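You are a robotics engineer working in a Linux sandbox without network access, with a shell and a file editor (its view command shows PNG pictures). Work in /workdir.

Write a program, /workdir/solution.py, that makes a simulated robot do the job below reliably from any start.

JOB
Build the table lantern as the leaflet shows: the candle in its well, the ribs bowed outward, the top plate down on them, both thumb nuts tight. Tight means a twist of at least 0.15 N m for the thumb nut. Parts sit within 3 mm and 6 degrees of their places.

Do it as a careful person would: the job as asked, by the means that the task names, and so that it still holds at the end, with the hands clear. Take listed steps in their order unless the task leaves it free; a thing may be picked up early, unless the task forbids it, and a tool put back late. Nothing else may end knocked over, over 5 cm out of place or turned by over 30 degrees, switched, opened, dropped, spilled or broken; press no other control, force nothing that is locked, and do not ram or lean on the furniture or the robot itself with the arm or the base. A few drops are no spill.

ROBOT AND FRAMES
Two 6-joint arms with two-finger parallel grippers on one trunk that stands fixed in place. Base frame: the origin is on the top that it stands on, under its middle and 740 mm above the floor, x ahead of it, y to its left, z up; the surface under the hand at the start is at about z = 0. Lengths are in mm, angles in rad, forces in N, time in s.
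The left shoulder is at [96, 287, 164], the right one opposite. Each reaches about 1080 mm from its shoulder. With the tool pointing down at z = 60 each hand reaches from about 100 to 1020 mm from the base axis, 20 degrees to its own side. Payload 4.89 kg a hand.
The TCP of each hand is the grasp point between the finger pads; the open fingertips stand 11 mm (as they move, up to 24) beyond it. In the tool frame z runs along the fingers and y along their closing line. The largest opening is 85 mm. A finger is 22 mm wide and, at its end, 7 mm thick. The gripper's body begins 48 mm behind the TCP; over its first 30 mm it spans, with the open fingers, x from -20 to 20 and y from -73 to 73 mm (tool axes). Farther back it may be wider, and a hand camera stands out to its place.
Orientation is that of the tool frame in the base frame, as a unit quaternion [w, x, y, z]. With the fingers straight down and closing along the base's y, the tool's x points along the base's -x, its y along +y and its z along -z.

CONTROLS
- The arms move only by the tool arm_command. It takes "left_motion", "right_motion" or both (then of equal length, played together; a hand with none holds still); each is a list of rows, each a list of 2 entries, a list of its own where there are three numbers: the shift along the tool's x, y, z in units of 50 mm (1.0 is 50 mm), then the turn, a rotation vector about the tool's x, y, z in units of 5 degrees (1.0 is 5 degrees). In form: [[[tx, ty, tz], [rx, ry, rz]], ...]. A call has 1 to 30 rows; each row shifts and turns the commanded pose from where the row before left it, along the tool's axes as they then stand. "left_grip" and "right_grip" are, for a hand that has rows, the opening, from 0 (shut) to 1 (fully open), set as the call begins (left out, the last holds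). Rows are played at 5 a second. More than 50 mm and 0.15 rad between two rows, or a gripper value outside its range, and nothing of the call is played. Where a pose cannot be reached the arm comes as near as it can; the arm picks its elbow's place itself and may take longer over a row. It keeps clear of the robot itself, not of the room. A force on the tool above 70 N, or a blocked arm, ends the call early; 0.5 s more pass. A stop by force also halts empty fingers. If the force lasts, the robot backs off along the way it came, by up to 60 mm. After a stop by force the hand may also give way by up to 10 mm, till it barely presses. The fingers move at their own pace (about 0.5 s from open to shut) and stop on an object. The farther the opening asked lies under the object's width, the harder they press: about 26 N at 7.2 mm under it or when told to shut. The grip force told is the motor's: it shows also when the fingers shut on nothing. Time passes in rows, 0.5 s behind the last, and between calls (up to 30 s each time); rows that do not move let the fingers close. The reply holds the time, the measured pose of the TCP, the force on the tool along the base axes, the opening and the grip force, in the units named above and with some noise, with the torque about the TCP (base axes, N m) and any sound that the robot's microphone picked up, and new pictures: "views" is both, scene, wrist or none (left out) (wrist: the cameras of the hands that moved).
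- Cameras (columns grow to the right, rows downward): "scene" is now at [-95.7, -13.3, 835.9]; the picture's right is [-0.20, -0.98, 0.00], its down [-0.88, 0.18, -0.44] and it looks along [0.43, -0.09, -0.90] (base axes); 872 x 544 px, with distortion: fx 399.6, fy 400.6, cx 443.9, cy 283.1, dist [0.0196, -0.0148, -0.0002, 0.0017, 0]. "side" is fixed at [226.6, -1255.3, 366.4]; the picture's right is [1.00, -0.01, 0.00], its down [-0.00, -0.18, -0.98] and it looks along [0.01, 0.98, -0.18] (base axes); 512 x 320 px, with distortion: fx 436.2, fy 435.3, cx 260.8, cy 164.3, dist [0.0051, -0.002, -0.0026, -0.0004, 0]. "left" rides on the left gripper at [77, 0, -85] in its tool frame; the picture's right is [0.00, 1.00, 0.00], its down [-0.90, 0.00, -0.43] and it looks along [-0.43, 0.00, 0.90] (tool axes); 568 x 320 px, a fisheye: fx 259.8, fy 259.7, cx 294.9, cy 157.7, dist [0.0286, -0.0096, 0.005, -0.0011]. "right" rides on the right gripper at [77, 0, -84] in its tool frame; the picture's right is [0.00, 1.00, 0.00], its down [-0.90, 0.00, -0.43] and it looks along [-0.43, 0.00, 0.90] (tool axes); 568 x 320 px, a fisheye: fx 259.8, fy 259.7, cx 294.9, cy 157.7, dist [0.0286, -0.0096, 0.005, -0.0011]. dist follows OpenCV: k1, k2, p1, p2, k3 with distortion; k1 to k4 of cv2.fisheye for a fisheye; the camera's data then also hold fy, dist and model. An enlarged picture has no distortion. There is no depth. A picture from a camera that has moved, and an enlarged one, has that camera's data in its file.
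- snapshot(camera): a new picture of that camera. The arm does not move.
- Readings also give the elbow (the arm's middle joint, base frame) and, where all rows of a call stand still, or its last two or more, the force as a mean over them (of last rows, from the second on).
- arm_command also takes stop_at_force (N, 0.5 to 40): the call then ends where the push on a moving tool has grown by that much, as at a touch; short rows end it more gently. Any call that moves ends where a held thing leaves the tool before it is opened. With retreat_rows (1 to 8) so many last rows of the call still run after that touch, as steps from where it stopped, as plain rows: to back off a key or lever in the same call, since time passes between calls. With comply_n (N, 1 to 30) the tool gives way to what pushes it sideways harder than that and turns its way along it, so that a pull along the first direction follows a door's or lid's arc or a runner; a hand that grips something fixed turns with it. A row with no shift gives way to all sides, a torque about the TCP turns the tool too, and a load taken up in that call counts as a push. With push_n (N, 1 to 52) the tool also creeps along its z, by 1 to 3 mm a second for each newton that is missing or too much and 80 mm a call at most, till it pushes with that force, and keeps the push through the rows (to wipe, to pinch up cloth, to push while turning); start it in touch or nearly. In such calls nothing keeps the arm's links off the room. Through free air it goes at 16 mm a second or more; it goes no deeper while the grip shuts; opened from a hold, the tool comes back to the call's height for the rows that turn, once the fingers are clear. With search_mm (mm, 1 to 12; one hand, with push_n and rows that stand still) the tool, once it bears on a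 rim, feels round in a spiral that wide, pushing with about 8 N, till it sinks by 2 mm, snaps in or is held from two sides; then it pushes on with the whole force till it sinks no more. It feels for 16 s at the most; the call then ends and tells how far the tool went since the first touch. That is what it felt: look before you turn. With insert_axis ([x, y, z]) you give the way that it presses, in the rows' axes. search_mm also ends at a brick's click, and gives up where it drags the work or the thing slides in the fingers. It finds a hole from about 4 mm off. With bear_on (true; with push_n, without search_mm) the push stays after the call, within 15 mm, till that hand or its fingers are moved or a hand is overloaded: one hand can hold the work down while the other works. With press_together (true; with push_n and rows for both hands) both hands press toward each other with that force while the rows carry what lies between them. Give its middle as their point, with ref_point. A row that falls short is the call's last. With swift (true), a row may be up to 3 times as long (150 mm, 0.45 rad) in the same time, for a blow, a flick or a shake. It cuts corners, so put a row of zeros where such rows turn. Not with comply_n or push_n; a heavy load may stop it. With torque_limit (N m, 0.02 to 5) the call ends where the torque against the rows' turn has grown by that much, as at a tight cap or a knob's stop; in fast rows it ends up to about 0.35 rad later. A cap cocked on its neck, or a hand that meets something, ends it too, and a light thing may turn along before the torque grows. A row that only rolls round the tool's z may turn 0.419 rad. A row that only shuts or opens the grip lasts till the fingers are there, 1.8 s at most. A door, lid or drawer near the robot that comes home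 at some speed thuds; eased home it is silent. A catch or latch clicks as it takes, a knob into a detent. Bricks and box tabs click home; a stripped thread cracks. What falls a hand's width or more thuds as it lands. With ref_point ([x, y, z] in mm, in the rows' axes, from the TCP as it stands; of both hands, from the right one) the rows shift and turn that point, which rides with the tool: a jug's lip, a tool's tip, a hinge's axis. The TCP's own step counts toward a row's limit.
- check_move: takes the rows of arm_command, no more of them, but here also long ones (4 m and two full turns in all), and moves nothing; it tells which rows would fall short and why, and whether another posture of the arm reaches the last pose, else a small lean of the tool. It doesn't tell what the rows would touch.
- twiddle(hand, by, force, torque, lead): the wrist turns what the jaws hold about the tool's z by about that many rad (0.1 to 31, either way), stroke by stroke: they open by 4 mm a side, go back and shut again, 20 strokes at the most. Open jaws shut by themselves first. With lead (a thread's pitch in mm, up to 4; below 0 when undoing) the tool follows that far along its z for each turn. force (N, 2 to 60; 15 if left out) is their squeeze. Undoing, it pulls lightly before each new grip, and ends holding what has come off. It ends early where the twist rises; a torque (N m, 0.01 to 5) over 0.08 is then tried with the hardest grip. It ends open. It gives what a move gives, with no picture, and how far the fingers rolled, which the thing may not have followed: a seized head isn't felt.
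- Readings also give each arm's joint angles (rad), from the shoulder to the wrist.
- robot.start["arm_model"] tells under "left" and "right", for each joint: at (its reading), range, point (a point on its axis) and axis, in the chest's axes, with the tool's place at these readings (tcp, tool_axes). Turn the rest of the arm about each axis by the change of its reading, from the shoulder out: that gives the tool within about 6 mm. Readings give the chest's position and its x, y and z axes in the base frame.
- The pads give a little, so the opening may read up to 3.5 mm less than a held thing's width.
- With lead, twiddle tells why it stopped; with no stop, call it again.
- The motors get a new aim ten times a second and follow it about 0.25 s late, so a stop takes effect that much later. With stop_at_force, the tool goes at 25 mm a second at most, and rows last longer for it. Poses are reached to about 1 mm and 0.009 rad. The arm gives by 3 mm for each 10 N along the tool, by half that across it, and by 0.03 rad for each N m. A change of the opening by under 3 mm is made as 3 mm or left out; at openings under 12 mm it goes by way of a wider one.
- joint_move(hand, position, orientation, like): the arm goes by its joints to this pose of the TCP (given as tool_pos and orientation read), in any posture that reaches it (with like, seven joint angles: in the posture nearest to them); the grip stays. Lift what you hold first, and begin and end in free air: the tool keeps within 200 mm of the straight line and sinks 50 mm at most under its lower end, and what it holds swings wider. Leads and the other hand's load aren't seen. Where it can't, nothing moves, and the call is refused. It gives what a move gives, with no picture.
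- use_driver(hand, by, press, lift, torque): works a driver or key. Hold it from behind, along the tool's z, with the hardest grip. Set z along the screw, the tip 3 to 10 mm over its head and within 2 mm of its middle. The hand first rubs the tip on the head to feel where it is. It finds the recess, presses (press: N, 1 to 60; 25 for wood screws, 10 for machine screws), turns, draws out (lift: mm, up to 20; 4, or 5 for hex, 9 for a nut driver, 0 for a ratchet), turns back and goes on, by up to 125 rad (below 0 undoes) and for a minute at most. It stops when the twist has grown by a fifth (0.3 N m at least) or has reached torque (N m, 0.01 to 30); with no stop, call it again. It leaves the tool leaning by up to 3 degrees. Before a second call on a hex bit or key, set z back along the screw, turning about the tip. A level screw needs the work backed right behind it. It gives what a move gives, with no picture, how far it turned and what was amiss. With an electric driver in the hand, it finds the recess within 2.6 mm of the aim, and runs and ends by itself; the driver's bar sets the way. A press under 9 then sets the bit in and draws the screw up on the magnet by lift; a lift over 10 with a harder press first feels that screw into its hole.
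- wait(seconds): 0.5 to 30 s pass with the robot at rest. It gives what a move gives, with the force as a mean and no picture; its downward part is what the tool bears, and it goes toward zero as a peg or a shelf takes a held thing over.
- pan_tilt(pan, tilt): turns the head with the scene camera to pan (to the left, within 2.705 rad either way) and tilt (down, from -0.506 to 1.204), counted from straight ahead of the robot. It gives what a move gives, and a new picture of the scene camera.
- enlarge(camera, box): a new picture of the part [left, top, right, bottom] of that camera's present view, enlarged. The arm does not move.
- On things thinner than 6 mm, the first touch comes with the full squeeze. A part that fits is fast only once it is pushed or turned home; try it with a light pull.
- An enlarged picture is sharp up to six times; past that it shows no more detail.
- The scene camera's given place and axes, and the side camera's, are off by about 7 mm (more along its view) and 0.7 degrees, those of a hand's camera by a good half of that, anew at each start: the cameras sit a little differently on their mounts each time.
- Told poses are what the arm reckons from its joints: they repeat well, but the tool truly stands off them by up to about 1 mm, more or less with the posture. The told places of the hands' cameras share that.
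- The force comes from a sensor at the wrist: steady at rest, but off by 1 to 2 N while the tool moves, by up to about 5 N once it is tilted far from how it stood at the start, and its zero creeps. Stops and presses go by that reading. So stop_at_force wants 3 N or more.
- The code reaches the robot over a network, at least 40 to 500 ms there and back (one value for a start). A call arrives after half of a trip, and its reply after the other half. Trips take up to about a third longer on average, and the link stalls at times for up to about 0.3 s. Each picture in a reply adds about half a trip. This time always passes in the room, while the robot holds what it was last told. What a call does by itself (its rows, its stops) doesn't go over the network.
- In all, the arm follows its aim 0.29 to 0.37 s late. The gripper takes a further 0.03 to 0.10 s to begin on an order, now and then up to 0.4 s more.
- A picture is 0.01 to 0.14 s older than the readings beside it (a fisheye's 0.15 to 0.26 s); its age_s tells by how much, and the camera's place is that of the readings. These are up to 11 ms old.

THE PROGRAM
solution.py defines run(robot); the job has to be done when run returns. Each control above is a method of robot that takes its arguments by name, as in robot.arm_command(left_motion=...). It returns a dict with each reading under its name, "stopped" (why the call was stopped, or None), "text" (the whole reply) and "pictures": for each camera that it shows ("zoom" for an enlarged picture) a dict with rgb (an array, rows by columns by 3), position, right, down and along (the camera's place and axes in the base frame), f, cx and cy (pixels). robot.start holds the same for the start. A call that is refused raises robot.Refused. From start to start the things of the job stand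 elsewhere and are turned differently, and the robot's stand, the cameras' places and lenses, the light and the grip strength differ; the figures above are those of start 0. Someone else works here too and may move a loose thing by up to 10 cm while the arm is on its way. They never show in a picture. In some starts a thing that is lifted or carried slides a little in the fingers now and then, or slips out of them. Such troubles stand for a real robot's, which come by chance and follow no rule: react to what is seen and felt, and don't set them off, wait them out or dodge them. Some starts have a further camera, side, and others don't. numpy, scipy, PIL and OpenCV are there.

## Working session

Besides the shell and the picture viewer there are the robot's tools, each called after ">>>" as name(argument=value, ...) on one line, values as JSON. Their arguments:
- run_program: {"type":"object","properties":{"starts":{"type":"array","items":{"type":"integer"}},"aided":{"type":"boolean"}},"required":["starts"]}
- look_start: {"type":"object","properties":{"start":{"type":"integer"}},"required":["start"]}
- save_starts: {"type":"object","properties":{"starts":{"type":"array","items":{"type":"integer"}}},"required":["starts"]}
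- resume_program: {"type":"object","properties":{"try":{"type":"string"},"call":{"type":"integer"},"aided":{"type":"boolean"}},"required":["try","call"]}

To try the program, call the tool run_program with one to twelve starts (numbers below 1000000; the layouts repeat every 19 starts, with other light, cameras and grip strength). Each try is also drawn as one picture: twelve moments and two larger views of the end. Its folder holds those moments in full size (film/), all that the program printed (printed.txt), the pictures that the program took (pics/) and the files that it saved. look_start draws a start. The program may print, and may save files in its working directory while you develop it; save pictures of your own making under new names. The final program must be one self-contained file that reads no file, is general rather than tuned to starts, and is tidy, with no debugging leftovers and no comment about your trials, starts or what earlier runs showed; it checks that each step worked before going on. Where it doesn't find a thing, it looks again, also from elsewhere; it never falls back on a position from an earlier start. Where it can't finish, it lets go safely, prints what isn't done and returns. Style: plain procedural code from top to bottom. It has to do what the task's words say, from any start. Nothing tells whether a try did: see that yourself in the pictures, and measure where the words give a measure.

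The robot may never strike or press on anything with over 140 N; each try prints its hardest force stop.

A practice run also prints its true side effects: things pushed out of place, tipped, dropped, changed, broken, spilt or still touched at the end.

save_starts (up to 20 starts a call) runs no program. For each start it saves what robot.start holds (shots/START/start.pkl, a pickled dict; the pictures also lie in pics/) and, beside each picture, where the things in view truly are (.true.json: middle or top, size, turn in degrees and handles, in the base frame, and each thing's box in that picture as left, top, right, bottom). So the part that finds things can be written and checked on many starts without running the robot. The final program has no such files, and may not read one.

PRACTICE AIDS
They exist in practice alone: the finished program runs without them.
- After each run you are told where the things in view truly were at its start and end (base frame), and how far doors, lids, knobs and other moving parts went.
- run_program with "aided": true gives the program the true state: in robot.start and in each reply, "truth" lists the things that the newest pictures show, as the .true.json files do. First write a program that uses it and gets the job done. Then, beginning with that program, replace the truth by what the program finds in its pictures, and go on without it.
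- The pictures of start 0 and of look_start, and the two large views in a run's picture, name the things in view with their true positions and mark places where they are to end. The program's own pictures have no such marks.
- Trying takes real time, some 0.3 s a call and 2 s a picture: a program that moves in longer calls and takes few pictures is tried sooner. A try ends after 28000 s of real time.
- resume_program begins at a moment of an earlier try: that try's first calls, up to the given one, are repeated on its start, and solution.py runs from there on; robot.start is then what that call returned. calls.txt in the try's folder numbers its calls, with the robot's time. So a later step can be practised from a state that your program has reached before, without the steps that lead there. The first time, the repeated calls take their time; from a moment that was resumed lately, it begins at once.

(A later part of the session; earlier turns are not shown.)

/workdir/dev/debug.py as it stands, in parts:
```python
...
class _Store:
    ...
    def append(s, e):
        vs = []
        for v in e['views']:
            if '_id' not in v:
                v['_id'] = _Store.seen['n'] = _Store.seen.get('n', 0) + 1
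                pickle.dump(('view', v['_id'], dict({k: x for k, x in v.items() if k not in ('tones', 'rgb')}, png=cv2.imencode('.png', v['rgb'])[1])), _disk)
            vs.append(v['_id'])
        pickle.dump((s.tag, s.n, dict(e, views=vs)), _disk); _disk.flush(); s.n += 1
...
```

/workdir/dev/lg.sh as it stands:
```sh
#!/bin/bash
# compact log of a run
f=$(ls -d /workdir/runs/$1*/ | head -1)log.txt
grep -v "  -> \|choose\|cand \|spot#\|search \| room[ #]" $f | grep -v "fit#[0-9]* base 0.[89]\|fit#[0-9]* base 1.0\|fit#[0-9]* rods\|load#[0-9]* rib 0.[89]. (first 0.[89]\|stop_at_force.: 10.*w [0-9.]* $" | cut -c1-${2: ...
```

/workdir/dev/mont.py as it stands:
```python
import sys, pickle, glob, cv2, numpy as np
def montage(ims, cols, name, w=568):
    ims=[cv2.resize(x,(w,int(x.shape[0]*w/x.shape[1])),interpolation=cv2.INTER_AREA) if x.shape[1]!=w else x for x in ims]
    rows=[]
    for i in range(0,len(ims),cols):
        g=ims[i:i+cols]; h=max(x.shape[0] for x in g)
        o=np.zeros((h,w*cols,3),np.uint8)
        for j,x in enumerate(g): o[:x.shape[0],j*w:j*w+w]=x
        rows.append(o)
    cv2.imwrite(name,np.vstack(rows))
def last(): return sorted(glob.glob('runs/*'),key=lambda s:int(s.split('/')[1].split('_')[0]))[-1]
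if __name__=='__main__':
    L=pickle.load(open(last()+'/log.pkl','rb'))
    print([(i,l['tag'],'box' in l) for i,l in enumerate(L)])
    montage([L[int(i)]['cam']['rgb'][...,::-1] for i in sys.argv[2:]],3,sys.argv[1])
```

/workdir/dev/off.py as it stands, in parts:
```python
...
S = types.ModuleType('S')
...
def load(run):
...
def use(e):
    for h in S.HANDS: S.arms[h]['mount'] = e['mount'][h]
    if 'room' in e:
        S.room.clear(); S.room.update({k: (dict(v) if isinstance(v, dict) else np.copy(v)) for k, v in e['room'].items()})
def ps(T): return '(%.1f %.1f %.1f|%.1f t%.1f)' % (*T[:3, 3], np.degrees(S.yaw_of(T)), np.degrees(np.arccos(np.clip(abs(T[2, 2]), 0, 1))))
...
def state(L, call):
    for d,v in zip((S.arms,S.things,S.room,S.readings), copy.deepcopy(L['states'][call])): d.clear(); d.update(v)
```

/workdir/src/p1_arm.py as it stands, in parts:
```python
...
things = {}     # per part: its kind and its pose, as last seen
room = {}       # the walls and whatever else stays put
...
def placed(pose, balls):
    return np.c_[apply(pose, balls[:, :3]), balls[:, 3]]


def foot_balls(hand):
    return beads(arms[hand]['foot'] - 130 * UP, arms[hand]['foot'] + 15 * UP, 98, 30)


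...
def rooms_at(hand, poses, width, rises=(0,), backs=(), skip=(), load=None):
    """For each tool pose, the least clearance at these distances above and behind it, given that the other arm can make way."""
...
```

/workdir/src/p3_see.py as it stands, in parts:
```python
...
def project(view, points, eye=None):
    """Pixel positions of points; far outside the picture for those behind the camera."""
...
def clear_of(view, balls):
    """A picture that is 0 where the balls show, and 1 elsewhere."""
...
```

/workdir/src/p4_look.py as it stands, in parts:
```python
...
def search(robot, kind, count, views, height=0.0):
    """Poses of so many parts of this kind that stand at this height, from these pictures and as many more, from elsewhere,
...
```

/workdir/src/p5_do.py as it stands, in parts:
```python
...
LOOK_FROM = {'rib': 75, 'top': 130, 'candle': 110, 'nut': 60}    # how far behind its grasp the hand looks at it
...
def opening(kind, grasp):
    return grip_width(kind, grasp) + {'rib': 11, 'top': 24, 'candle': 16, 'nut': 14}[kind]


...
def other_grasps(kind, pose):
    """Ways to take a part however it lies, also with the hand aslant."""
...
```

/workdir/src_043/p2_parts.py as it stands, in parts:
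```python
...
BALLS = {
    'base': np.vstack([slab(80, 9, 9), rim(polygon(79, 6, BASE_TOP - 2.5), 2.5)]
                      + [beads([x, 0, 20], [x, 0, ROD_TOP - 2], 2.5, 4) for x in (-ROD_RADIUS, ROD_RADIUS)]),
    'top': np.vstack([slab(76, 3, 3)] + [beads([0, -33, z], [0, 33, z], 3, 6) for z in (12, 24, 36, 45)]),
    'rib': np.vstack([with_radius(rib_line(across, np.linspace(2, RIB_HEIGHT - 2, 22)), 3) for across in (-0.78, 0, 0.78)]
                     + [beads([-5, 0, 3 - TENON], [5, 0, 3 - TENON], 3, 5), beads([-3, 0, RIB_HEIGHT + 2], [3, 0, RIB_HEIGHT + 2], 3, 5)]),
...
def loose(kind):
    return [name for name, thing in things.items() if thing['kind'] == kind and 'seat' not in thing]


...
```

```bash
cd /workdir && ls runs | sed 's/_.*//' | sort | uniq -c | tail -22 | tr '\n' ' '; echo; for d in runs/03[5-9]* runs/04[0-5]*; do [ -f $d/log.txt ] || continue; grep -B1 -A40 "TROUBLE the .* has slipped\|TROUBLE the .* is not in the fingers" $d/log.txt | grep "TROUBLE the .* \(has slipped\|is not in the f\)\|made out\|cannot find" | cut -c1-110 | sed "s|^|$(basename $d) |" | awk '{$3="";print}' ; done | head -90
```

```text
      1 024       1 025       1 026       1 027       1 028       1 029       1 030       1 031       1 032      12 033      10 034       6 035       1 036       1 037       1 038       1 039       1 040       2 041      12 042      11 043      12 044      12 045 
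035_start124 230  TROUBLE the top has slipped out of the fingers
035_start124 251  made out#86 top 0.70 (490.4 -257.9 0.0|-55.1 t0.0) axis [0. 0. 1.]
035_start124 263  TROUBLE the top has slipped out of the fingers
035_start124 282  made out#89 top 0.85 (493.5 -259.0 0.0|-54.8 t0.0) axis [ 0. -0. 1.]
035_start124 293  TROUBLE the top has slipped out of the fingers
035_start124 312  made out#92 top 0.88 (487.2 -241.4 0.0|130.9 t0.0) axis [0. 0. 1.]
035_start126 149  TROUBLE the rib 2 has slipped out of the fingers
035_start126 166  made out#56 rib 2 0.87 (365.0 -223.1 3.2|-84.0 t89.5) axis [-0.99 -0.1 0.01]
035_start126 272  TROUBLE the top is not in the fingers
035_start126 291  made out#91 top 0.81 (345.7 -322.3 0.0|6.1 t0.0) axis [ 0. -0. 1.]
035_start126 301  TROUBLE the top has slipped out of the fingers
035_start127 236  TROUBLE the top is not in the fingers
035_start127 254  made out#85 top 0.90 (289.6 -355.7 0.0|-24.2 t0.0) axis [ 0. -0. 1.]
035_start128 236  TROUBLE the top has slipped out of the fingers
035_start128 252  made out#86 top 0.87 (245.3 -130.7 0.0|-76.8 t0.0) axis [-0. -0. 1.]
041_start130 125  TROUBLE the rib 2 has slipped out of the fingers
041_start130 143  made out#46 rib 2 0.75 (306.8 291.5 23.0|162.1 t80.6) axis [-0.3 -0.94 -0.16]
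041_start130 328  TROUBLE the top has slipped out of the fingers
041_start130 344  made out#101 top 0.77 (335.4 -239.6 0.0|70.9 t0.0) axis [ 0. -0. 1.]
042_start132 46  TROUBLE the candle is not in the fingers
042_start132 63  made out#15 candle 0.97 (150.9 134.8 0.0|167.6 t0.0) axis [-0. 0. 1.]
042_start134 294  TROUBLE the nut 2 has slipped out of the fingers
042_start134 312  made out#114 nut 2 0.68 (440.6 371.9 0.0|141.8 t0.0) axis [-0. -0. 1.]
042_start135 273  TROUBLE the nut 2 is not in the fingers
042_start135 290  made out#112 nut 2 0.68 (250.0 519.9 0.0|-125.1 t0.0) axis [-0. 0. 1.]
044_start131 344  TROUBLE the rib 5 has slipped out of the fingers
044_start131 359  made out#98 rib 5 0.78 (200.6 -60.3 3.4|-55.1 t89.8) axis [ 0.82 0.57 -0. ]
044_start131 368  TROUBLE the rib 5 has slipped out of the fingers
044_start131 383  made out#101 rib 5 0.77 (201.8 -66.2 3.1|-48.5 t89.9) axis [0.75 0.66 0. ]
044_start131 438  TROUBLE the rib 3 has slipped out of the fingers
044_start131 455  made out#119 rib 3 0.62 (171.6 31.6 19.8|163.7 t76.8) axis [0.25 0.94 0.23]
044_start144 127  TROUBLE the rib 1 has slipped out of the fingers
044_start144 143  made out#46 rib 1 0.80 (346.0 228.3 3.4|9.5 t89.8) axis [-0.16 0.99 -0. ]
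044_start144 335  TROUBLE the top is not in the fingers
044_start144 350  made out#105 top 0.78 (510.8 -434.7 0.0|-179.3 t0.0) axis [0. 0. 1.]
044_start145 142  TROUBLE the rib 1 has slipped out of the fingers
044_start145 155  made out#40 rib 1 0.82 (319.0 -88.2 3.4|-61.1 t89.9) axis [ 0.88 0.48 -0. ]
044_start164 273  TROUBLE the nut 1 is not in the fingers
044_start164 290  made out#98 nut 1 0.67 (456.7 246.1 0.0|-93.0 t0.0) axis [ 0. -0. 1.]
045_start153 362  TROUBLE the rib 3 has slipped out of the fingers
045_start153 377  made out#131 rib 3 0.83 (409.9 -102.0 30.3|89.5 t81.5) axis [-0.01 0.99 -0.15]
045_start158 50  TROUBLE the candle has slipped out of the fingers
045_start158 85  TROUBLE cannot find the candle
045_start167 358  TROUBLE the nut 1 has slipped out of the fingers
045_start167 379  made out#115 nut 1 0.33 (347.0 59.9 28.3|-80.6 t85.0) axis [ 0.98 0.17 -0.09]
045_start167 386  made out#116 nut 1 0.19 (337.3 26.5 81.9|3.3 t31.4) axis [ 0.51 -0.09 0.85]
045_start168 51  TROUBLE the candle is not in the fingers
045_start168 66  made out#15 candle 0.86 (231.8 207.0 0.0|119.9 t0.0) axis [-0. -0. 1.]
```

```bash
cd /workdir && cat > dev/t21.py <<'E'
import sys; sys.path.insert(0,'/workdir/dev')
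from off import *
def topview(extra=()):
    im=np.full((700,1100,3),255,np.uint8); k=0.9
    P=lambda p:(int(550-p[1]*k),int(650-p[0]*k))
    for n,b in list(S.room['fixed'].items())+[('foot',S.foot_balls(h)) for h in S.HANDS]:
        for q in b: cv2.circle(im,P(q),int(q[3]*k),(170,170,170),1)
    for n,t in S.things.items():
        for q in S.placed(t['pose'],S.BALLS[t['kind']]): cv2.circle(im,P(q),int(q[3]*k),(0,0,220) if n in extra else (120,80,0),1)
    cv2.line(im,P((S.room['walls'][0],-600)),P((S.room['walls'][0],600)),(0,0,0)); cv2.line(im,P((0,S.room['walls'][1])),P((700,S.room['walls'][1])),(0,0,0))
    return im
if __name__=='__main__':
  ims=[]
  for run,kind in (('045_start168','nut'),('045_start156','candle')):
    L=load(run); c=list(L['states'])[-2]; state(L,c)
    name=S.loose(kind)[0]; T=S.things[name]['pose']; print(run,c,name,ps(T),T[:3,2],ps(S.things['base']['pose']))
    G=np.array(S.other_grasps(kind,T))
    for h in S.HANDS:
        r=S.rooms_at(h,T@G,S.opening(kind,G[0]),(0,),(),[name]); r2=S.rooms_at(h,T@G,S.opening(kind,G[0]),(0,30,60),(20,45,S.LOOK_FROM[kind]),[name])
        for i in np.argsort(-r)[:4]: print(h,ps(T@G[i]),r[i].round(1),r2[i].round(1))
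    ims.append(topview([name]))
  cv2.imwrite('tmp/a.png',cv2.resize(np.hstack(ims),None,fx=0.7,fy=0.7,interpolation=cv2.INTER_AREA))
E
python3 dev/t21.py
```

```text
045_start168 404 nut 1 (265.6 159.0 15.0|-79.5 t0.0) [-0. -0. -1.] (345.8 123.3 -0.5|117.7 t0.0)
left (261.3 159.4 27.7|175.5 t22.9) -6.4 -6.4
left (265.9 163.3 27.7|85.5 t22.9) -8.6 -8.6
left (261.7 157.2 27.7|-154.5 t22.9) -9.1 -9.1
left (256.9 154.9 25.9|25.5 t45.8) -9.1 -9.1
right (257.7 164.5 25.9|145.5 t45.8) 1.7 -5.1
right (262.0 161.5 27.7|145.5 t22.9) -0.5 -0.5
right (256.0 159.8 25.9|175.5 t45.8) -3.7 -10.5
right (256.0 159.8 25.9|-4.5 t45.8) -3.7 -10.5
045_start156 86 candle (184.5 370.5 18.9|81.5 t89.0) [-0.15 -0.99  0.02] (162.1 112.5 0.0|4.9 t0.0)
left (179.5 337.1 35.2|81.5 t45.8) -4.0 -7.4
left (179.5 337.1 35.2|-98.5 t45.8) -4.0 -7.4
left (178.5 330.1 28.3|-98.5 t45.8) -9.0 -9.0
left (178.5 330.1 28.3|81.5 t45.8) -9.0 -9.0
right (179.2 335.0 29.9|-98.5 t22.9) -8.6 -8.6
right (179.2 335.0 29.9|81.5 t22.9) -8.6 -8.6
right (180.2 341.9 36.8|81.5 t22.9) -8.8 -8.8
right (180.2 341.9 36.8|-98.5 t22.9) -8.8 -8.8
```

View /workdir/tmp/a.png

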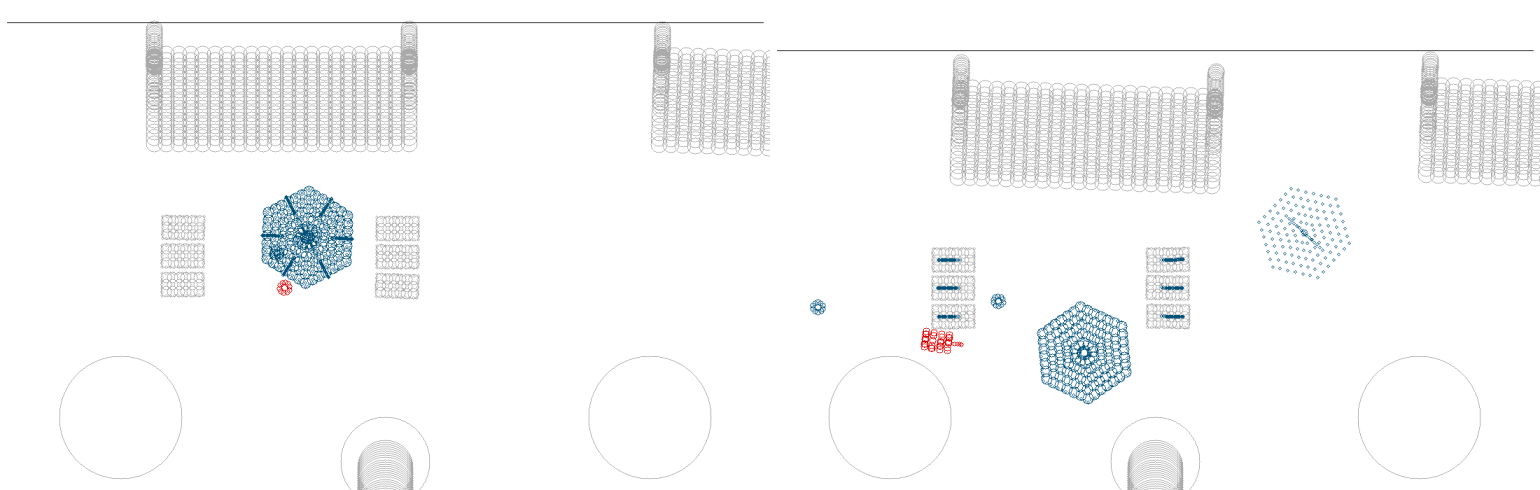

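```bash
cd /workdir && for r in 153 159; do dev/lg.sh 045_start$r 150 | grep -n "DROP\|TROUBLE\|sift\|made out" | head -24; done; cat > dev/t22.py <<'E'
import sys; sys.path.insert(0,'/workdir/dev')
from off import *
ims=[]
for run,p in (('045_start153',(460,110,15)),('045_start159',(491,148,10))):
    L=load(run); 
    e=[e for e in L['spots'] if e.get('name','').startswith('nut')][-3]; use(e)
    print({k:v[:22*0+1].round() for k,v in S.room['fixed'].items() if 'leaf' in k})
    for v in e['views'][:3]:
        im=np.ascontiguousarray(v['rgb'][...,::-1]); q=S.project(v,np.array([p],float))[0]
        im=(im*(0.7+0.3*S.clear_of(v,np.vstack([b+[0,0,0,8] for k,b in S.room['fixed'].items() if 'leaf' in k]))[...,None])).astype(np.uint8)
        cv2.circle(im,tuple(q.astype(int)),22,(0,0,255),1); ims.append(im)
cv2.imwrite('tmp/a.png',np.vstack([np.hstack(ims[:3]),np.hstack(ims[3:])]))
E
python3 dev/t22.py
```

```text
13:  67  142  DROP candle way (223.4 -5.3 161.4|-59.9 t0.3)
14:  69  145  TROUBLE dropped
20:  79  162   sift#8 3 0.56(223 -13 18 t90) 0.55(215 -45 19 t87)
24:  86  181   sift#9 3 0.86(220 -21 19 t86)
25:  86  181   made out#18 candle 0.73 (222.6 -10.5 19.1|-103.3 t89.9) axis [-0.23 -0.97 -0.  ]
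70: 281  492  TROUBLE the rib 6 does not go home
94: 362  618  TROUBLE the rib 3 has slipped out of the fingers
100: 371  635   sift#10 3 0.29(409 -35 29 t80) 0.14(409 -66 27 t97) 0.06(289 -279 60 t155)
104: 377  660   sift#11 3 0.49(409 -34 24 t84) 0.31(409 -65 25 t95)
105: 377  660   made out#131 rib 3 0.83 (409.9 -102.0 30.3|89.5 t81.5) axis [-0.01  0.99 -0.15]
139: 453  839  DROP nut 2 way (234.6 191.0 162.8|4.8 t0.1)
140: 455  842  TROUBLE dropped
146: 465  862   sift#12 3 0.55(250 178 13 t95)
150: 471  878   sift#13 3 0.58(248 179 13 t84)
151: 471  878   made out#161 nut 2 0.71 (242.1 185.2 12.9|50.1 t89.6) axis [ 0.76 -0.65  0.01]
233: 593 1095  DROP nut 2 over (292.0 98.9 183.7|-43.7 t0.3)
234: 595 1098  TROUBLE dropped
240: 604 1115   sift#14 3 0.20(300 42 28 t97)
244: 610 1133   sift#15 3 0.43(317 67 26 t78)
245: 610 1133   made out#221 nut 2 0.15 (292.6 36.9 30.0|-68.9 t81.5) axis [ 0.94  0.31 -0.15]
249: 616 1147   sift#16 6 0.04(305 40 26 t67)
256: 629 1185   sift#17 12 0.11(378 -647 27 t139)
260: 635 1206   sift#18 3 -0.33(350 -648 12 t92)
261: 635 1206   made out#222 nut 2 0.11 (358.8 -647.9 13.3|-88.1 t87.5) axis [-1.   -0.01 -0.04]
8:  51   93  DROP candle way (367.2 188.2 184.4|-0.0 t0.1)
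9:  53   96  TROUBLE dropped
15:  63  110   sift#9 3 0.67(379 -32 19 t88)
19:  69  128   sift#10 3 0.91(378 -30 19 t87)
20:  69  128   made out#16 candle 0.80 (377.0 2.8 19.1|-87.9 t89.9) axis [ 0.04 -1.   -0.  ]
113: 343  534  DROP nut 1 way (315.8 182.2 150.6|-11.1 t0.0)
114: 345  537  TROUBLE dropped
120: 355  555   sift#11 3 0.05(490 144 13 t108) 0.02(325 89 27 t94)
124: 362  570   sift#12 3 0.57(488 145 12 t104)
125: 362  570   made out#108 nut 1 0.44 (491.6 145.6 3.3|0.2 t0.0) axis [ 0. -0.  1.]
129: 369  588   sift#13 3 0.49(322 94 27 t104)
130: 369  588   made out#109 nut 1 0.13 (317.0 93.5 29.4|-112.2 t81.3) axis [ 0.91 -0.39 -0.15]
134: 377  606   sift#14 6 0.09(490 146 12 t106)
141: 390  635   sift#15 12 0.12(491 147 13 t115)
142: 390  635   TROUBLE cannot find the nut 1
148: 398  657   sift#16 3 0.04(491 148 11 t77)
152: 404  675   sift#17 3 0.64(488 147 13 t102)
153: 404  675   made out#110 nut 1 0.41 (491.5 145.6 2.7|1.4 t0.0) axis [ 0. -0.  1.]
157: 411  694   sift#18 6 0.05(491 145 12 t119)
164: 424  720   sift#19 12 -0.00(491 147 12 t123)
165: 424  720   TROUBLE cannot find the nut 1
171: 432  739   sift#20 3 0.13(324 89 28 t98)
175: 438  753   sift#21 3 0.50(329 88 26 t81)
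176: 438  753   made out#111 nut 1 0.20 (330.3 91.5 24.0|-142.1 t66.4) axis [-0.92 -0.03  0.4 ]
{'leaflet 0': array([[ 537., -240.,    8.,   14.]])}
{'leaflet 0': array([[ 525., -149.,    8.,   14.]])}
```

View /workdir/tmp/a.png

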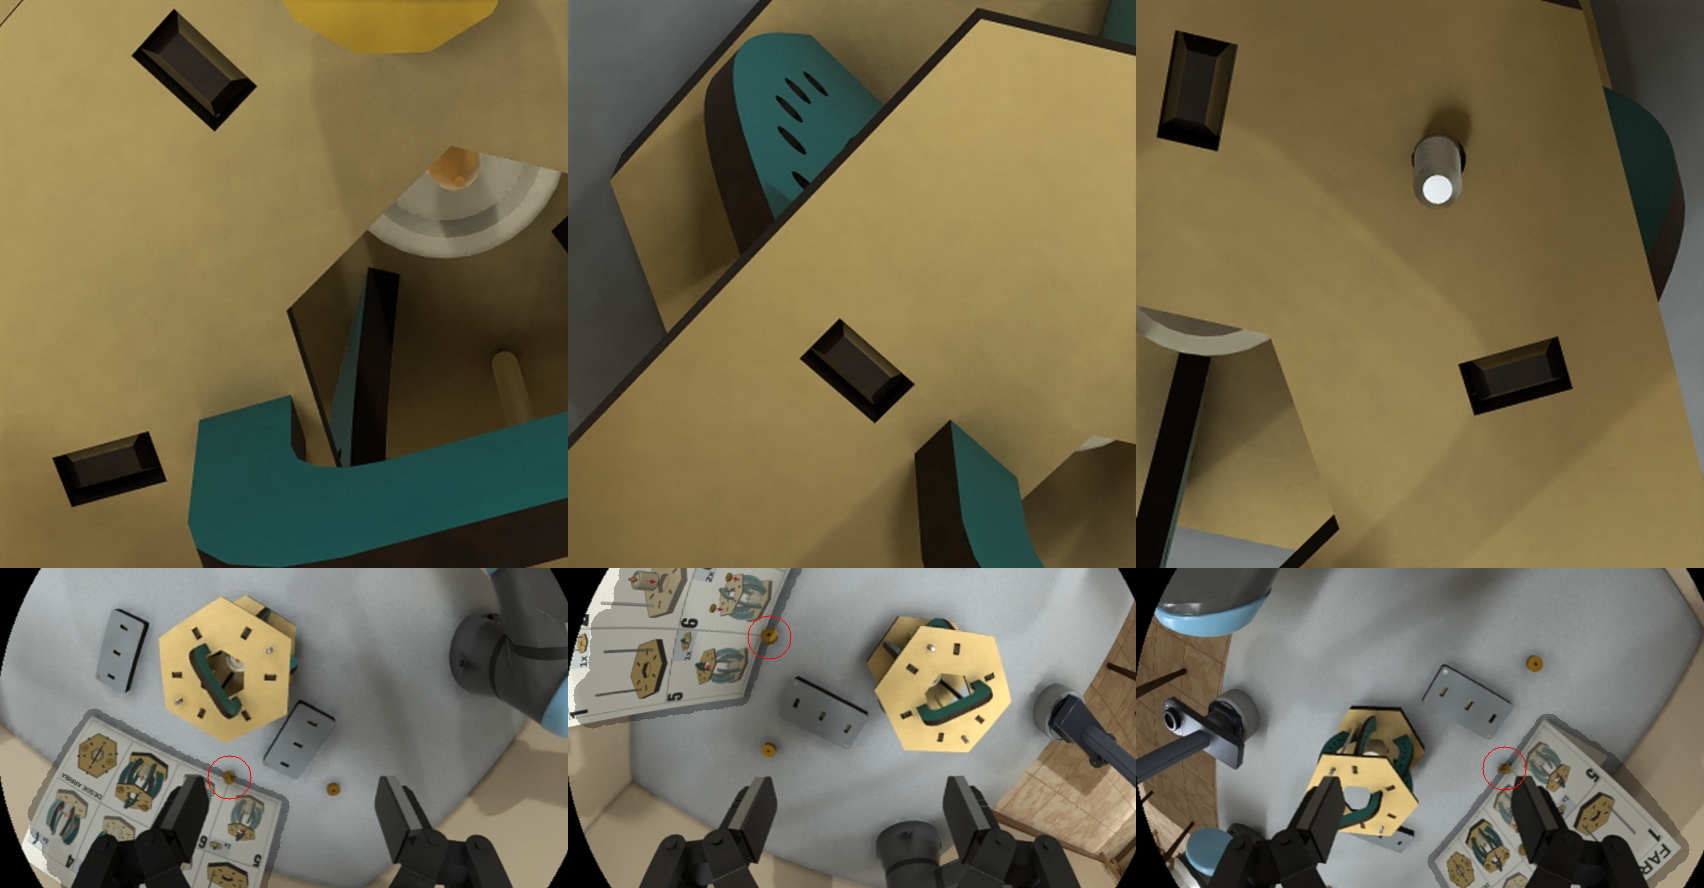

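```bash
cd /workdir && cat > dev/t22.py <<'E'
import sys; sys.path.insert(0,'/workdir/dev')
from off import *
ims=[]
for run,p,i in (('045_start153',(460,110,15),16),):
    L=load(run); 
    e=L['spots'][i]; use(e)
    for v in e['views'][:6]:
        im=np.ascontiguousarray(v['rgb'][...,::-1]); q=S.project(v,np.array([p],float))[0]
        im=(im*(0.7+0.3*S.clear_of(v,np.vstack([b+[0,0,0,8] for k,b in S.room['fixed'].items() if 'leaf' in k]))[...,None])).astype(np.uint8)
        cv2.circle(im,tuple(q.astype(int)),22,(0,0,255),1); ims.append(im)
    t=L['truth'][max(L['truth'])]; print([(x['name'],x.get('middle')) for x in t if 'nut' in x['name']])
cv2.imwrite('tmp/a.png',np.vstack([np.hstack(ims[:3]),np.hstack(ims[3:])]))
E
python3 dev/t22.py;  dev/lg.sh 045_start153 150 | sed -n '139,232p' | grep -v "look_over\|load#" | head -70
```

```text
[('thumb nut', None), ('thumb nut', None)]
 453  839  DROP nut 2 way (234.6 191.0 162.8|4.8 t0.1)
 455  842  TROUBLE dropped
 455  842 recover 
 458  848  find_again  nut 2
 465  862   sift#12 3 0.55(250 178 13 t95)
 471  878   sift#13 3 0.58(248 179 13 t84)
 471  878   made out#161 nut 2 0.71 (242.1 185.2 12.9|50.1 t89.6) axis [ 0.76 -0.65  0.01]
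 471  878 take  right nut 2 (20.1 5.4 10.7|-165.0 t89.6)
 474  890  fit#162 nut 0.85 (242.1 185.0 12.9|49.8 t89.6) [-0.11  0.12  0.13] [-0.26 -0.18 -0.  ]
 474  890  fit#163 nut 0.88 (242.1 184.9 12.9|50.3 t89.6) [-0.11  0.21  0.12] [-0.05 -0.03  0.  ]
 474  890  fit#164 nut 0.90 (242.0 184.9 12.9|51.4 t89.5) [-0.12  0.28  0.09] [0.13 0.08 0.  ]
 474  890 recover 
 478  898 take  right nut 2 (12.7 12.7 6.3|-135.0 t67.5)
 481  907  fit#165 nut 0.88 (241.9 185.4 13.0|50.3 t89.6) [ 0.33 -0.17 -0.39] [ 0.12  0.09 -0.  ]
 481  907  fit#166 nut 0.77 (242.0 185.4 12.9|51.0 t89.5) [ 0.29 -0.29 -0.32] [0.42 0.4  0.  ]
 481  907  fit#167 nut 0.80 (242.0 185.4 12.9|50.2 t89.6) [ 0.21 -0.32 -0.31] [-0.2 -0.2 -0. ]
 487  920 set_down  right
 489  928  play right {'stop_at_force': 5} (165.3 235.0 33.0|-179.9 t23.0) short [ 0.54  0.43 40.28] F [-0.6, -0.4, -0.1] w 25.1 stopped in row 23 (ri
 489  928  let_go  right
 492  933 take  right nut 2 (11.4 11.4 20.2|45.0 t44.0)
 495  940  fit#169 nut 0.98 (160.6 235.3 13.1|90.0 t89.9) [ 0.07 -0.21  1.2 ] [0.08 0.05 0.  ]
 495  940  fit#170 nut 0.96 (160.7 235.3 13.2|89.7 t89.9) [ 0.12 -0.2   1.23] [-0.12 -0.13 -0.  ]
 495  940  fit#171 nut 0.91 (160.7 235.3 13.2|90.0 t89.9) [ 0.14 -0.2   1.24] [-0.02 -0.03  0.  ]
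 501  952 set_down  right
 504  966  play right {'stop_at_force': 5} (159.3 217.9 24.7|29.9 t44.0) short [ 0.06 -0.   39.65] F [0.5, -0.4, 0.1] w 25.1 stopped in row 23 (right 
 504  966  let_go  right
 507  971 take  right nut 1 (0.0 0.0 26.0|15.0 t0.0)
 510  981  fit#173 nut 0.78 (431.6 361.3 0.1|6.4 t0.0) [2.26 0.68 0.06] [-0.    0.    4.28]
 510  981  fit#174 nut 0.80 (431.6 361.3 0.0|7.8 t0.0) [2.34 0.27 0.05] [-0.    0.   -4.36]
 510  981  fit#175 nut 0.72 (431.6 361.3 0.0|21.0 t0.0) [ 2.34 -0.09  0.  ] [ 0.    0.   -1.16]
 517  994 put  right (-54.0 0.0 144.0|180.0 t0.0)
 520 1001  fit#178 top 0.71 (254.4 64.7 138.0|46.8 t0.0) [ 0.79 -0.79  0.27] [-0.04  0.01  0.23]
 523 1004  fit#180 top 0.71 (254.1 64.4 138.5|47.0 t0.1) [-0.44  0.03  0.54] [-0.07  0.    0.21]
 526 1010  play right {'stop_at_force': 6} (216.9 24.5 181.6|-117.7 t0.2) short [-0.37 -0.01 19.27] F [-0.8, -0.4, -0.1] w 24.8 stopped in row 4 (righ
 530 1012  fit#184 top 0.76 (253.7 64.5 138.7|47.0 t0.0) [-0.15  0.38  0.18] [-0.03  0.03 -0.02]
 533 1015  fit#186 top 0.77 (253.6 64.4 138.8|47.0 t0.0) [-0.18 -0.02  0.1 ] [-0.02  0.03 -0.03]
 536 1021  play right {'stop_at_force': 6} (216.5 24.6 181.2|-117.7 t0.2) short [-0.18  0.09 18.45] F [-0.1, -0.4, -1.1] w 24.8 stopped in row 6 (righ
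 540 1024  fit#190 top 0.85 (253.3 64.2 138.4|46.9 t0.1) [-0.31  0.08 -0.45] [ 0.05 -0.06 -0.07]
 543 1027  fit#192 top 0.83 (253.4 64.1 138.1|46.9 t0.0) [ 0.01 -0.14 -0.24] [ 0.03 -0.02 -0.05]
 547 1033  play right {'stop_at_force': 6} (215.3 23.0 182.3|-118.2 t0.2) short [ 0.85 -0.04 21.  ] F [-0.6, -0.3, 0.0] w 24.8 stopped in row 5 (right
 551 1036  fit#196 top 0.89 (253.4 64.2 138.2|46.9 t0.1) [0.03 0.08 0.09] [ 0.04 -0.07  0.02]
 554 1039  fit#198 top 0.83 (253.4 64.1 137.9|46.8 t0.0) [-0.08 -0.09 -0.26] [ 0.03 -0.02 -0.03]
 557 1044  play right {'stop_at_force': 6} (217.5 26.0 182.0|-118.2 t0.2) short [-0.12  0.4  20.1 ] F [0.2, -0.6, 0.2] w 24.8 stopped in row 4 (right 
 561 1047  fit#202 top 0.88 (253.5 64.2 138.1|46.8 t0.1) [0.15 0.09 0.19] [ 0.04 -0.07 -0.  ]
 564 1050  fit#204 top 0.83 (253.3 64.0 138.0|46.8 t0.0) [-0.3  -0.   -0.15] [ 0.02 -0.02 -0.01]
 567 1055  play right {'stop_at_force': 6} (217.1 22.9 182.1|-118.2 t0.2) short [-0.2  -0.31 20.16] F [-0.6, -0.3, -0.4] w 24.8 stopped in row 5 (righ
 571 1058  fit#208 top 0.87 (253.5 64.3 138.1|46.8 t0.1) [ 0.41 -0.01  0.15] [ 0.03 -0.05  0.01]
 574 1060  fit#210 top 0.84 (253.4 64.0 138.0|46.8 t0.0) [-0.35 -0.13 -0.17] [ 0.03 -0.01 -0.03]
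 577 1067  play right {'stop_at_force': 6} (215.6 25.0 174.9|-118.2 t0.2) short [ 0.37 -0.23 13.  ] F [-0.2, -0.7, -0.3] w 24.8 stopped in row 10 (rig
 578 1067 let_go  right
 581 1072 check_seat  right nut 1
 582 1072  fit#213 top 0.95 (253.3 65.2 138.3|46.3 t0.1) [0.78 0.91 0.38] [ 0.05 -0.1  -0.5 ]
 583 1072  fit#214 nut 0.90 (215.7 25.8 149.4|-133.1 t0.0) [-0.44 -0.2   0.37] [0.15 0.08 0.04]
 583 1072  fit#215 nut 0.79 (215.8 26.0 148.9|-123.0 t0.2) [-0.69 -0.15 -0.12] [ 0.16 -0.08  0.14]
 583 1072  fit#216 nut 0.78 (215.8 26.1 148.9|-113.3 t0.2) [-0.74 -0.05 -0.21] [ 0.04 -0.09 -0.19]
 583 1072 take  right nut 2 (0.0 0.0 26.0|-75.0 t0.0)
 586 1080  fit#217 nut 0.66 (144.6 207.1 3.7|-17.8 t0.4) [-0.05 -2.64 -0.12] [-0.02  0.   -2.78]
 586 1080  fit#218 nut 0.52 (144.6 207.1 3.8|-5.6 t0.4) [-0.51 -2.58 -0.06] [-0.    0.   -0.63]
 586 1080  fit#219 nut 0.53 (144.6 207.1 3.8|6.3 t0.4) [-0.95 -2.46 -0.05] [ 0.01 -0.    1.34]
 592 1092 put  right (54.0 0.0 144.0|-90.0 t0.0)
```

View /workdir/tmp/a.png

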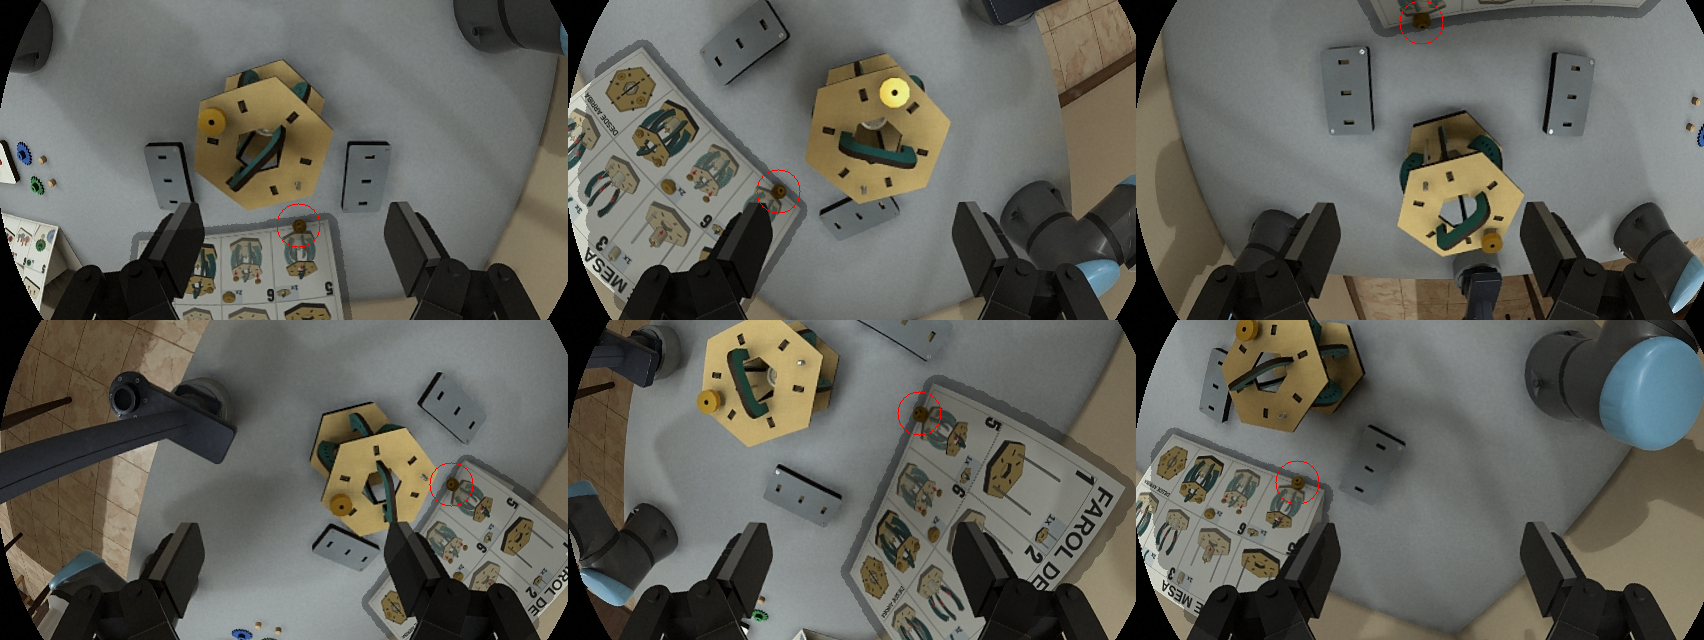

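```bash
cd /workdir && cat > dev/t23.py <<'E'
import glob,re,collections
st=collections.defaultdict(list)
for f in sorted(glob.glob('runs/04[2-5]*/log.txt')):
    kind=None;n=0;input_=False
    for l in open(f):
        m=re.search(r' take  (\w+) (\w+)',l)
        if m: kind=m.group(2)
        if re.search(r' put  ',l): 
            if input_ and n: st[k].append((n,f[5:17]+'!'))
            input_=True;n=0;k=kind
        elif input_ and "'stop_at_force': 6" in l: n+=1
        elif input_ and ('let_go' in l or 'TROUBLE' in l):
            if n: st[k].append((n,f[5:17]+('!' if 'TROUBLE' in l else '')))
            input_=False
for k,v in st.items(): print(k,collections.Counter(n for n,_ in v),[x for x in v if x[0]>2])
E
python3 dev/t23.py
```

```text
candle Counter({1: 30}) []
rib Counter({1: 178, 2: 2, 3: 1, 8: 1}) [(3, '044_start131!'), (8, '045_start153!')]
top Counter({1: 28}) []
nut Counter({1: 44, 2: 4, 4: 1, 6: 1}) [(4, '042_start133'), (6, '045_start153')]
```

```bash
cd /workdir && awk '$1>=225 && $1<=300' runs/045_start153/log.txt | grep -v "  -> \|fit#[0-9]* base" | cut -c1-170 | awk 'NR<16 || NR>38' | head -44
```

```text
 226  428   load#71 rib 0.97 (first 0.97) (264.1 113.1 49.1|76.8 t0.1) [ 0.09 -0.01  0.01] [-0.01 -0.05 -0.  ] 
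 229  431   load#73 rib 0.97 (first 0.97) (263.8 109.6 37.0|76.8 t0.0) [-0.14 -0.01  0.02] [-0.    0.06 -0.01] 
 232  434   load#75 rib 0.97 (first 0.97) (263.8 109.4 31.0|76.8 t0.0) [ 0.03  0.   -0.  ] [ 0.   -0.01  0.  ] 
 233  436  play right {'stop_at_force': 6} (268.8 130.1 134.6|-103.4 t0.1) short [ 0.2   0.24 19.5 ] F [-0.1, -0.2, -0.2] w 5.9 stopped in row 5 (right hand): the force o
 234  436   load#76 rib 0.97 (first 0.97) (263.9 109.9 29.0|76.8 t0.0) [-0.1   0.04  0.05] [ 0.02  0.05 -0.01] 
 236  439   load#77 rib 0.97 (first 0.97) (263.8 109.5 50.1|76.8 t0.0) [ 0.   -0.02  0.01] [-0.01 -0.   -0.  ] 
 239  442   load#79 rib 0.95 (first 0.95) (261.9 111.2 37.8|76.8 t0.0) [-0.01 -0.01  0.01] [-0.01  0.    0.01] 
 242  445   load#81 rib 0.96 (first 0.96) (262.0 111.0 31.6|76.8 t0.0) [-0.01 -0.   -0.  ] [-0.    0.01 -0.  ] 
 244  449  play right {'stop_at_force': 6} (267.4 132.2 135.0|-103.4 t0.2) short [-0.4  -0.27 20.07] F [-0.4, -0.4, 0.0] w 5.9 stopped in row 5 (right hand): the force on
 245  449   load#82 rib 0.96 (first 0.96) (262.5 111.9 29.5|76.8 t0.0) [-0.02  0.02  0.03] [ 0.01  0.01 -0.  ] 
 247  452   load#83 rib 0.91 (first 0.91) (262.4 112.0 49.4|76.8 t0.0) [-0.06 -0.02 -0.01] [-0.01  0.03 -0.01] 
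 250  455   load#85 rib 0.96 (first 0.96) (266.0 110.2 37.0|76.8 t0.0) [ 0.08 -0.01 -0.01] [-0.01 -0.03  0.  ] 
 253  458   load#87 rib 0.96 (first 0.96) (265.9 110.4 31.1|76.8 t0.0) [-0.03  0.01  0.01] [ 0.    0.02 -0.  ] 
 254  460  play right {'stop_at_force': 6} (271.0 130.8 134.9|-103.4 t0.2) short [ 0.55 -0.38 19.8 ] F [-0.7, -0.3, 0.2] w 5.9 stopped in row 5 (right hand): the force on
 255  460   load#88 rib 0.96 (first 0.96) (266.1 110.5 29.4|76.8 t0.1) [-0.05  0.01  0.03] [0.01 0.03 0.  ] 
```

```bash
cd /workdir && awk '$1>=190 && $1<=330' runs/045_start153/log.txt | grep -v "  -> \|load#" | cut -c1-150 | head -60; cat dev/fits.py
```

```text
 190  386 put  right (41.6 24.0 18.0|30.0 t0.0)
 193  389  fit#54 base 0.96 (252.8 64.3 -0.3|46.8 t0.0) [-0.46 -0.62 -0.08] [ 0.04 -0.    0.01]
 196  392  fit#56 base 0.95 (252.8 64.6 -0.8|46.8 t0.0) [ 0.28  0.21 -0.53] [ 0.01 -0.02  0.  ]
 201  400  play right {'stop_at_force': 6} (268.9 131.3 135.1|-103.3 t0.5) short [ 0.53  1.26 19.98] F [0.0, -0.2, 0.0] w 5.9 stopped in row 5 (right 
 205  403  fit#60 base 0.96 (253.4 64.6 -0.3|46.8 t0.0) [ 0.38 -0.38  0.52] [ 0.01 -0.03  0.01]
 208  406  fit#62 base 0.95 (253.1 64.5 -0.5|46.8 t0.0) [-0.28  0.07 -0.24] [ 0.01 -0.02 -0.02]
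 213  414  play right {'stop_at_force': 6} (270.1 130.0 134.8|-103.4 t0.2) short [ 0.6  -0.01 18.7 ] F [-0.5, -0.4, -0.2] w 5.9 stopped in row 6 (righ
 217  417  fit#66 base 0.96 (253.1 64.8 -0.1|46.8 t0.0) [0.18 0.24 0.36] [ 0.02 -0.02  0.01]
 220  420  fit#68 base 0.96 (253.1 64.6 -0.5|46.8 t0.0) [-0.11 -0.18 -0.33] [ 0.03 -0.02  0.03]
 223  425  play right {'stop_at_force': 6} (269.0 133.3 135.1|-103.4 t0.2) short [-0.37  0.02 19.85] F [-0.2, -0.5, -0.1] w 5.9 stopped in row 5 (righ
 227  428  fit#72 base 0.96 (253.2 64.6 -0.2|46.8 t0.0) [ 0.04 -0.03  0.27] [ 0.02 -0.03 -0.01]
 230  431  fit#74 base 0.96 (253.2 64.6 -0.5|46.8 t0.0) [ 0.04  0.04 -0.32] [ 0.02 -0.02 -0.  ]
 233  436  play right {'stop_at_force': 6} (268.8 130.1 134.6|-103.4 t0.1) short [ 0.2   0.24 19.5 ] F [-0.1, -0.2, -0.2] w 5.9 stopped in row 5 (righ
 237  439  fit#78 base 0.94 (253.3 64.6 -0.2|46.8 t0.0) [ 0.11 -0.11  0.36] [ 0.03 -0.03 -0.01]
 240  442  fit#80 base 0.95 (253.0 64.6 -0.3|46.8 t0.0) [-0.23  0.23 -0.13] [ 0.03 -0.02 -0.  ]
 244  449  play right {'stop_at_force': 6} (267.4 132.2 135.0|-103.4 t0.2) short [-0.4  -0.27 20.07] F [-0.4, -0.4, 0.0] w 5.9 stopped in row 5 (right
 248  452  fit#84 base 0.95 (253.2 64.6 -0.1|46.8 t0.0) [ 0.16 -0.16  0.15] [ 0.02 -0.02  0.02]
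 251  455  fit#86 base 0.97 (253.2 64.5 -0.5|46.8 t0.0) [-0.11 -0.   -0.31] [ 0.02 -0.02 -0.01]
 254  460  play right {'stop_at_force': 6} (271.0 130.8 134.9|-103.4 t0.2) short [ 0.55 -0.38 19.8 ] F [-0.7, -0.3, 0.2] w 5.9 stopped in row 5 (right
 258  463  fit#90 base 0.97 (253.1 64.7 0.0|46.7 t0.0) [0.07 0.15 0.49] [ 0.02 -0.02 -0.05]
 261  466  fit#92 base 0.97 (253.2 64.6 -0.3|46.8 t0.0) [-0.02 -0.1  -0.32] [ 0.02 -0.02  0.05]
 266  474  play right {'stop_at_force': 6} (269.6 136.4 135.3|-103.3 t0.2) short [-1.1   0.62 20.06] F [-0.6, -0.9, 0.3] w 5.9 stopped in row 5 (right
 270  476  fit#96 base 0.97 (253.1 64.6 -0.1|46.8 t0.0) [-0.08  0.    0.22] [ 0.03 -0.01 -0.01]
 273  480  fit#98 base 0.94 (253.1 64.6 -0.3|46.8 t0.0) [ 0.05  0.03 -0.21] [ 0.02 -0.02  0.01]
 279  489  play right {'stop_at_force': 6} (268.3 127.2 135.2|-103.3 t0.5) short [ 0.92  0.13 19.16] F [-0.4, -0.4, -0.3] w 5.9 stopped in row 5 (righ
 281  492  TROUBLE the rib 6 does not go home
 281  492 recover 
 283  496 put  right (41.6 24.0 18.0|30.0 t0.0)
 286  498  fit#102 base 0.96 (253.3 64.6 -0.1|46.8 t0.0) [ 0.11 -0.17  0.18] [ 0.03 -0.02 -0.01]
 289  502  fit#104 base 0.96 (253.2 64.4 -0.3|46.8 t0.0) [-0.24  0.01 -0.22] [ 0.02 -0.03 -0.01]
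 293  510  play right {'stop_at_force': 6} (269.6 133.5 128.3|-103.3 t2.4) short [0.12 0.14 7.98] F [-0.1, -0.3, -0.1] w 5.9 stopped in row 13 (right 
 294  510 let_go  right
 297  516 check_seat  right rib 6
 298  516  fit#107 base 0.97 (253.3 64.7 -0.2|46.7 t0.0) [0.33 0.11 0.09] [ 0.02 -0.01 -0.04]
 299  516  fit#108 rib 0.86 (264.5 111.7 17.9|76.7 t0.2) [ 0.25  0.16 -0.48] [ 0.17 -0.48 -0.14]
 299  516 choose rib [(-41.6 -24.0 18.0|-150.0 t0.0) (-0.0 -48.0 18.0|-90.0 t0.0) (41.6 -24.0 18.0|-30.0 t0.0)] 0
 299  516 take  left rib 4 (20.0 0.0 105.0|180.0 t0.0)
 303  529  fit#109 rib 0.83 (319.8 -120.3 18.1|-90.0 t0.1) [-0.41 -0.26  0.05] [0.07 0.04 0.19]
 306  536  play left {'stop_at_force': 10} (319.6 -139.8 123.5|89.8 t0.0) short [-0.49  1.12  0.33] F [0.0, -0.1, -0.2] w 17.5 
 310  542 put  left (-0.0 -48.0 18.0|-90.0 t0.0)
 313  544  fit#112 base 0.93 (253.2 65.0 0.1|46.5 t0.0) [0.08 0.26 0.31] [ 0.01 -0.02 -0.23]
 316  547  fit#114 base 0.97 (253.0 64.5 -0.3|46.5 t0.0) [-0.44 -0.21 -0.34] [ 0.02 -0.    0.01]
 320  556  play left {'stop_at_force': 6} (302.7 17.5 123.2|136.5 t0.2) short [0.23 0.67 7.87] F [0.4, 0.7, 0.1] w 5.9 stopped in row 13 (left hand): 
 321  556 let_go  left
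 324  561 check_seat  left rib 4
 325  561  fit#117 base 0.95 (253.1 64.9 -0.2|46.6 t0.0) [0.33 0.26 0.09] [ 0.   -0.01  0.06]
 326  561  fit#118 rib 0.88 (288.3 31.7 17.5|-43.6 t0.1) [-0.09  0.29 -0.39] [-0.14 -0.2  -0.06]
 326  561 choose rib [(-41.6 -24.0 18.0|-150.0 t0.0) (41.6 -24.0 18.0|-30.0 t0.0)] 0
 326  561 take  left rib 5 (20.0 0.0 105.0|180.0 t0.0)
 329  567  fit#119 rib 0.82 (364.8 -120.2 17.9|-90.0 t0.1) [-0.36 -0.27 -0.06] [ 0.05 -0.02 -0.25]
import sys; sys.path.insert(0,'/workdir/dev')
from off import *
L=load(sys.argv[1]); ims=[]
for i in sys.argv[2:]:
    f=L['fits'][int(i)]; use(f)
    im=draw(f['views'][0],f['kind'],f['r'][0],*(f['a'][:1]),size=500)
    cv2.putText(im,'%s %s %.2f'%(i,f['kind'],f['r'][1]),(5,20),0,0.6,(255,255,0),2); ims.append(im)
montage(ims,min(len(ims),4 if len(ims)>6 else 3),'/workdir/tmp/a.png',500)
```

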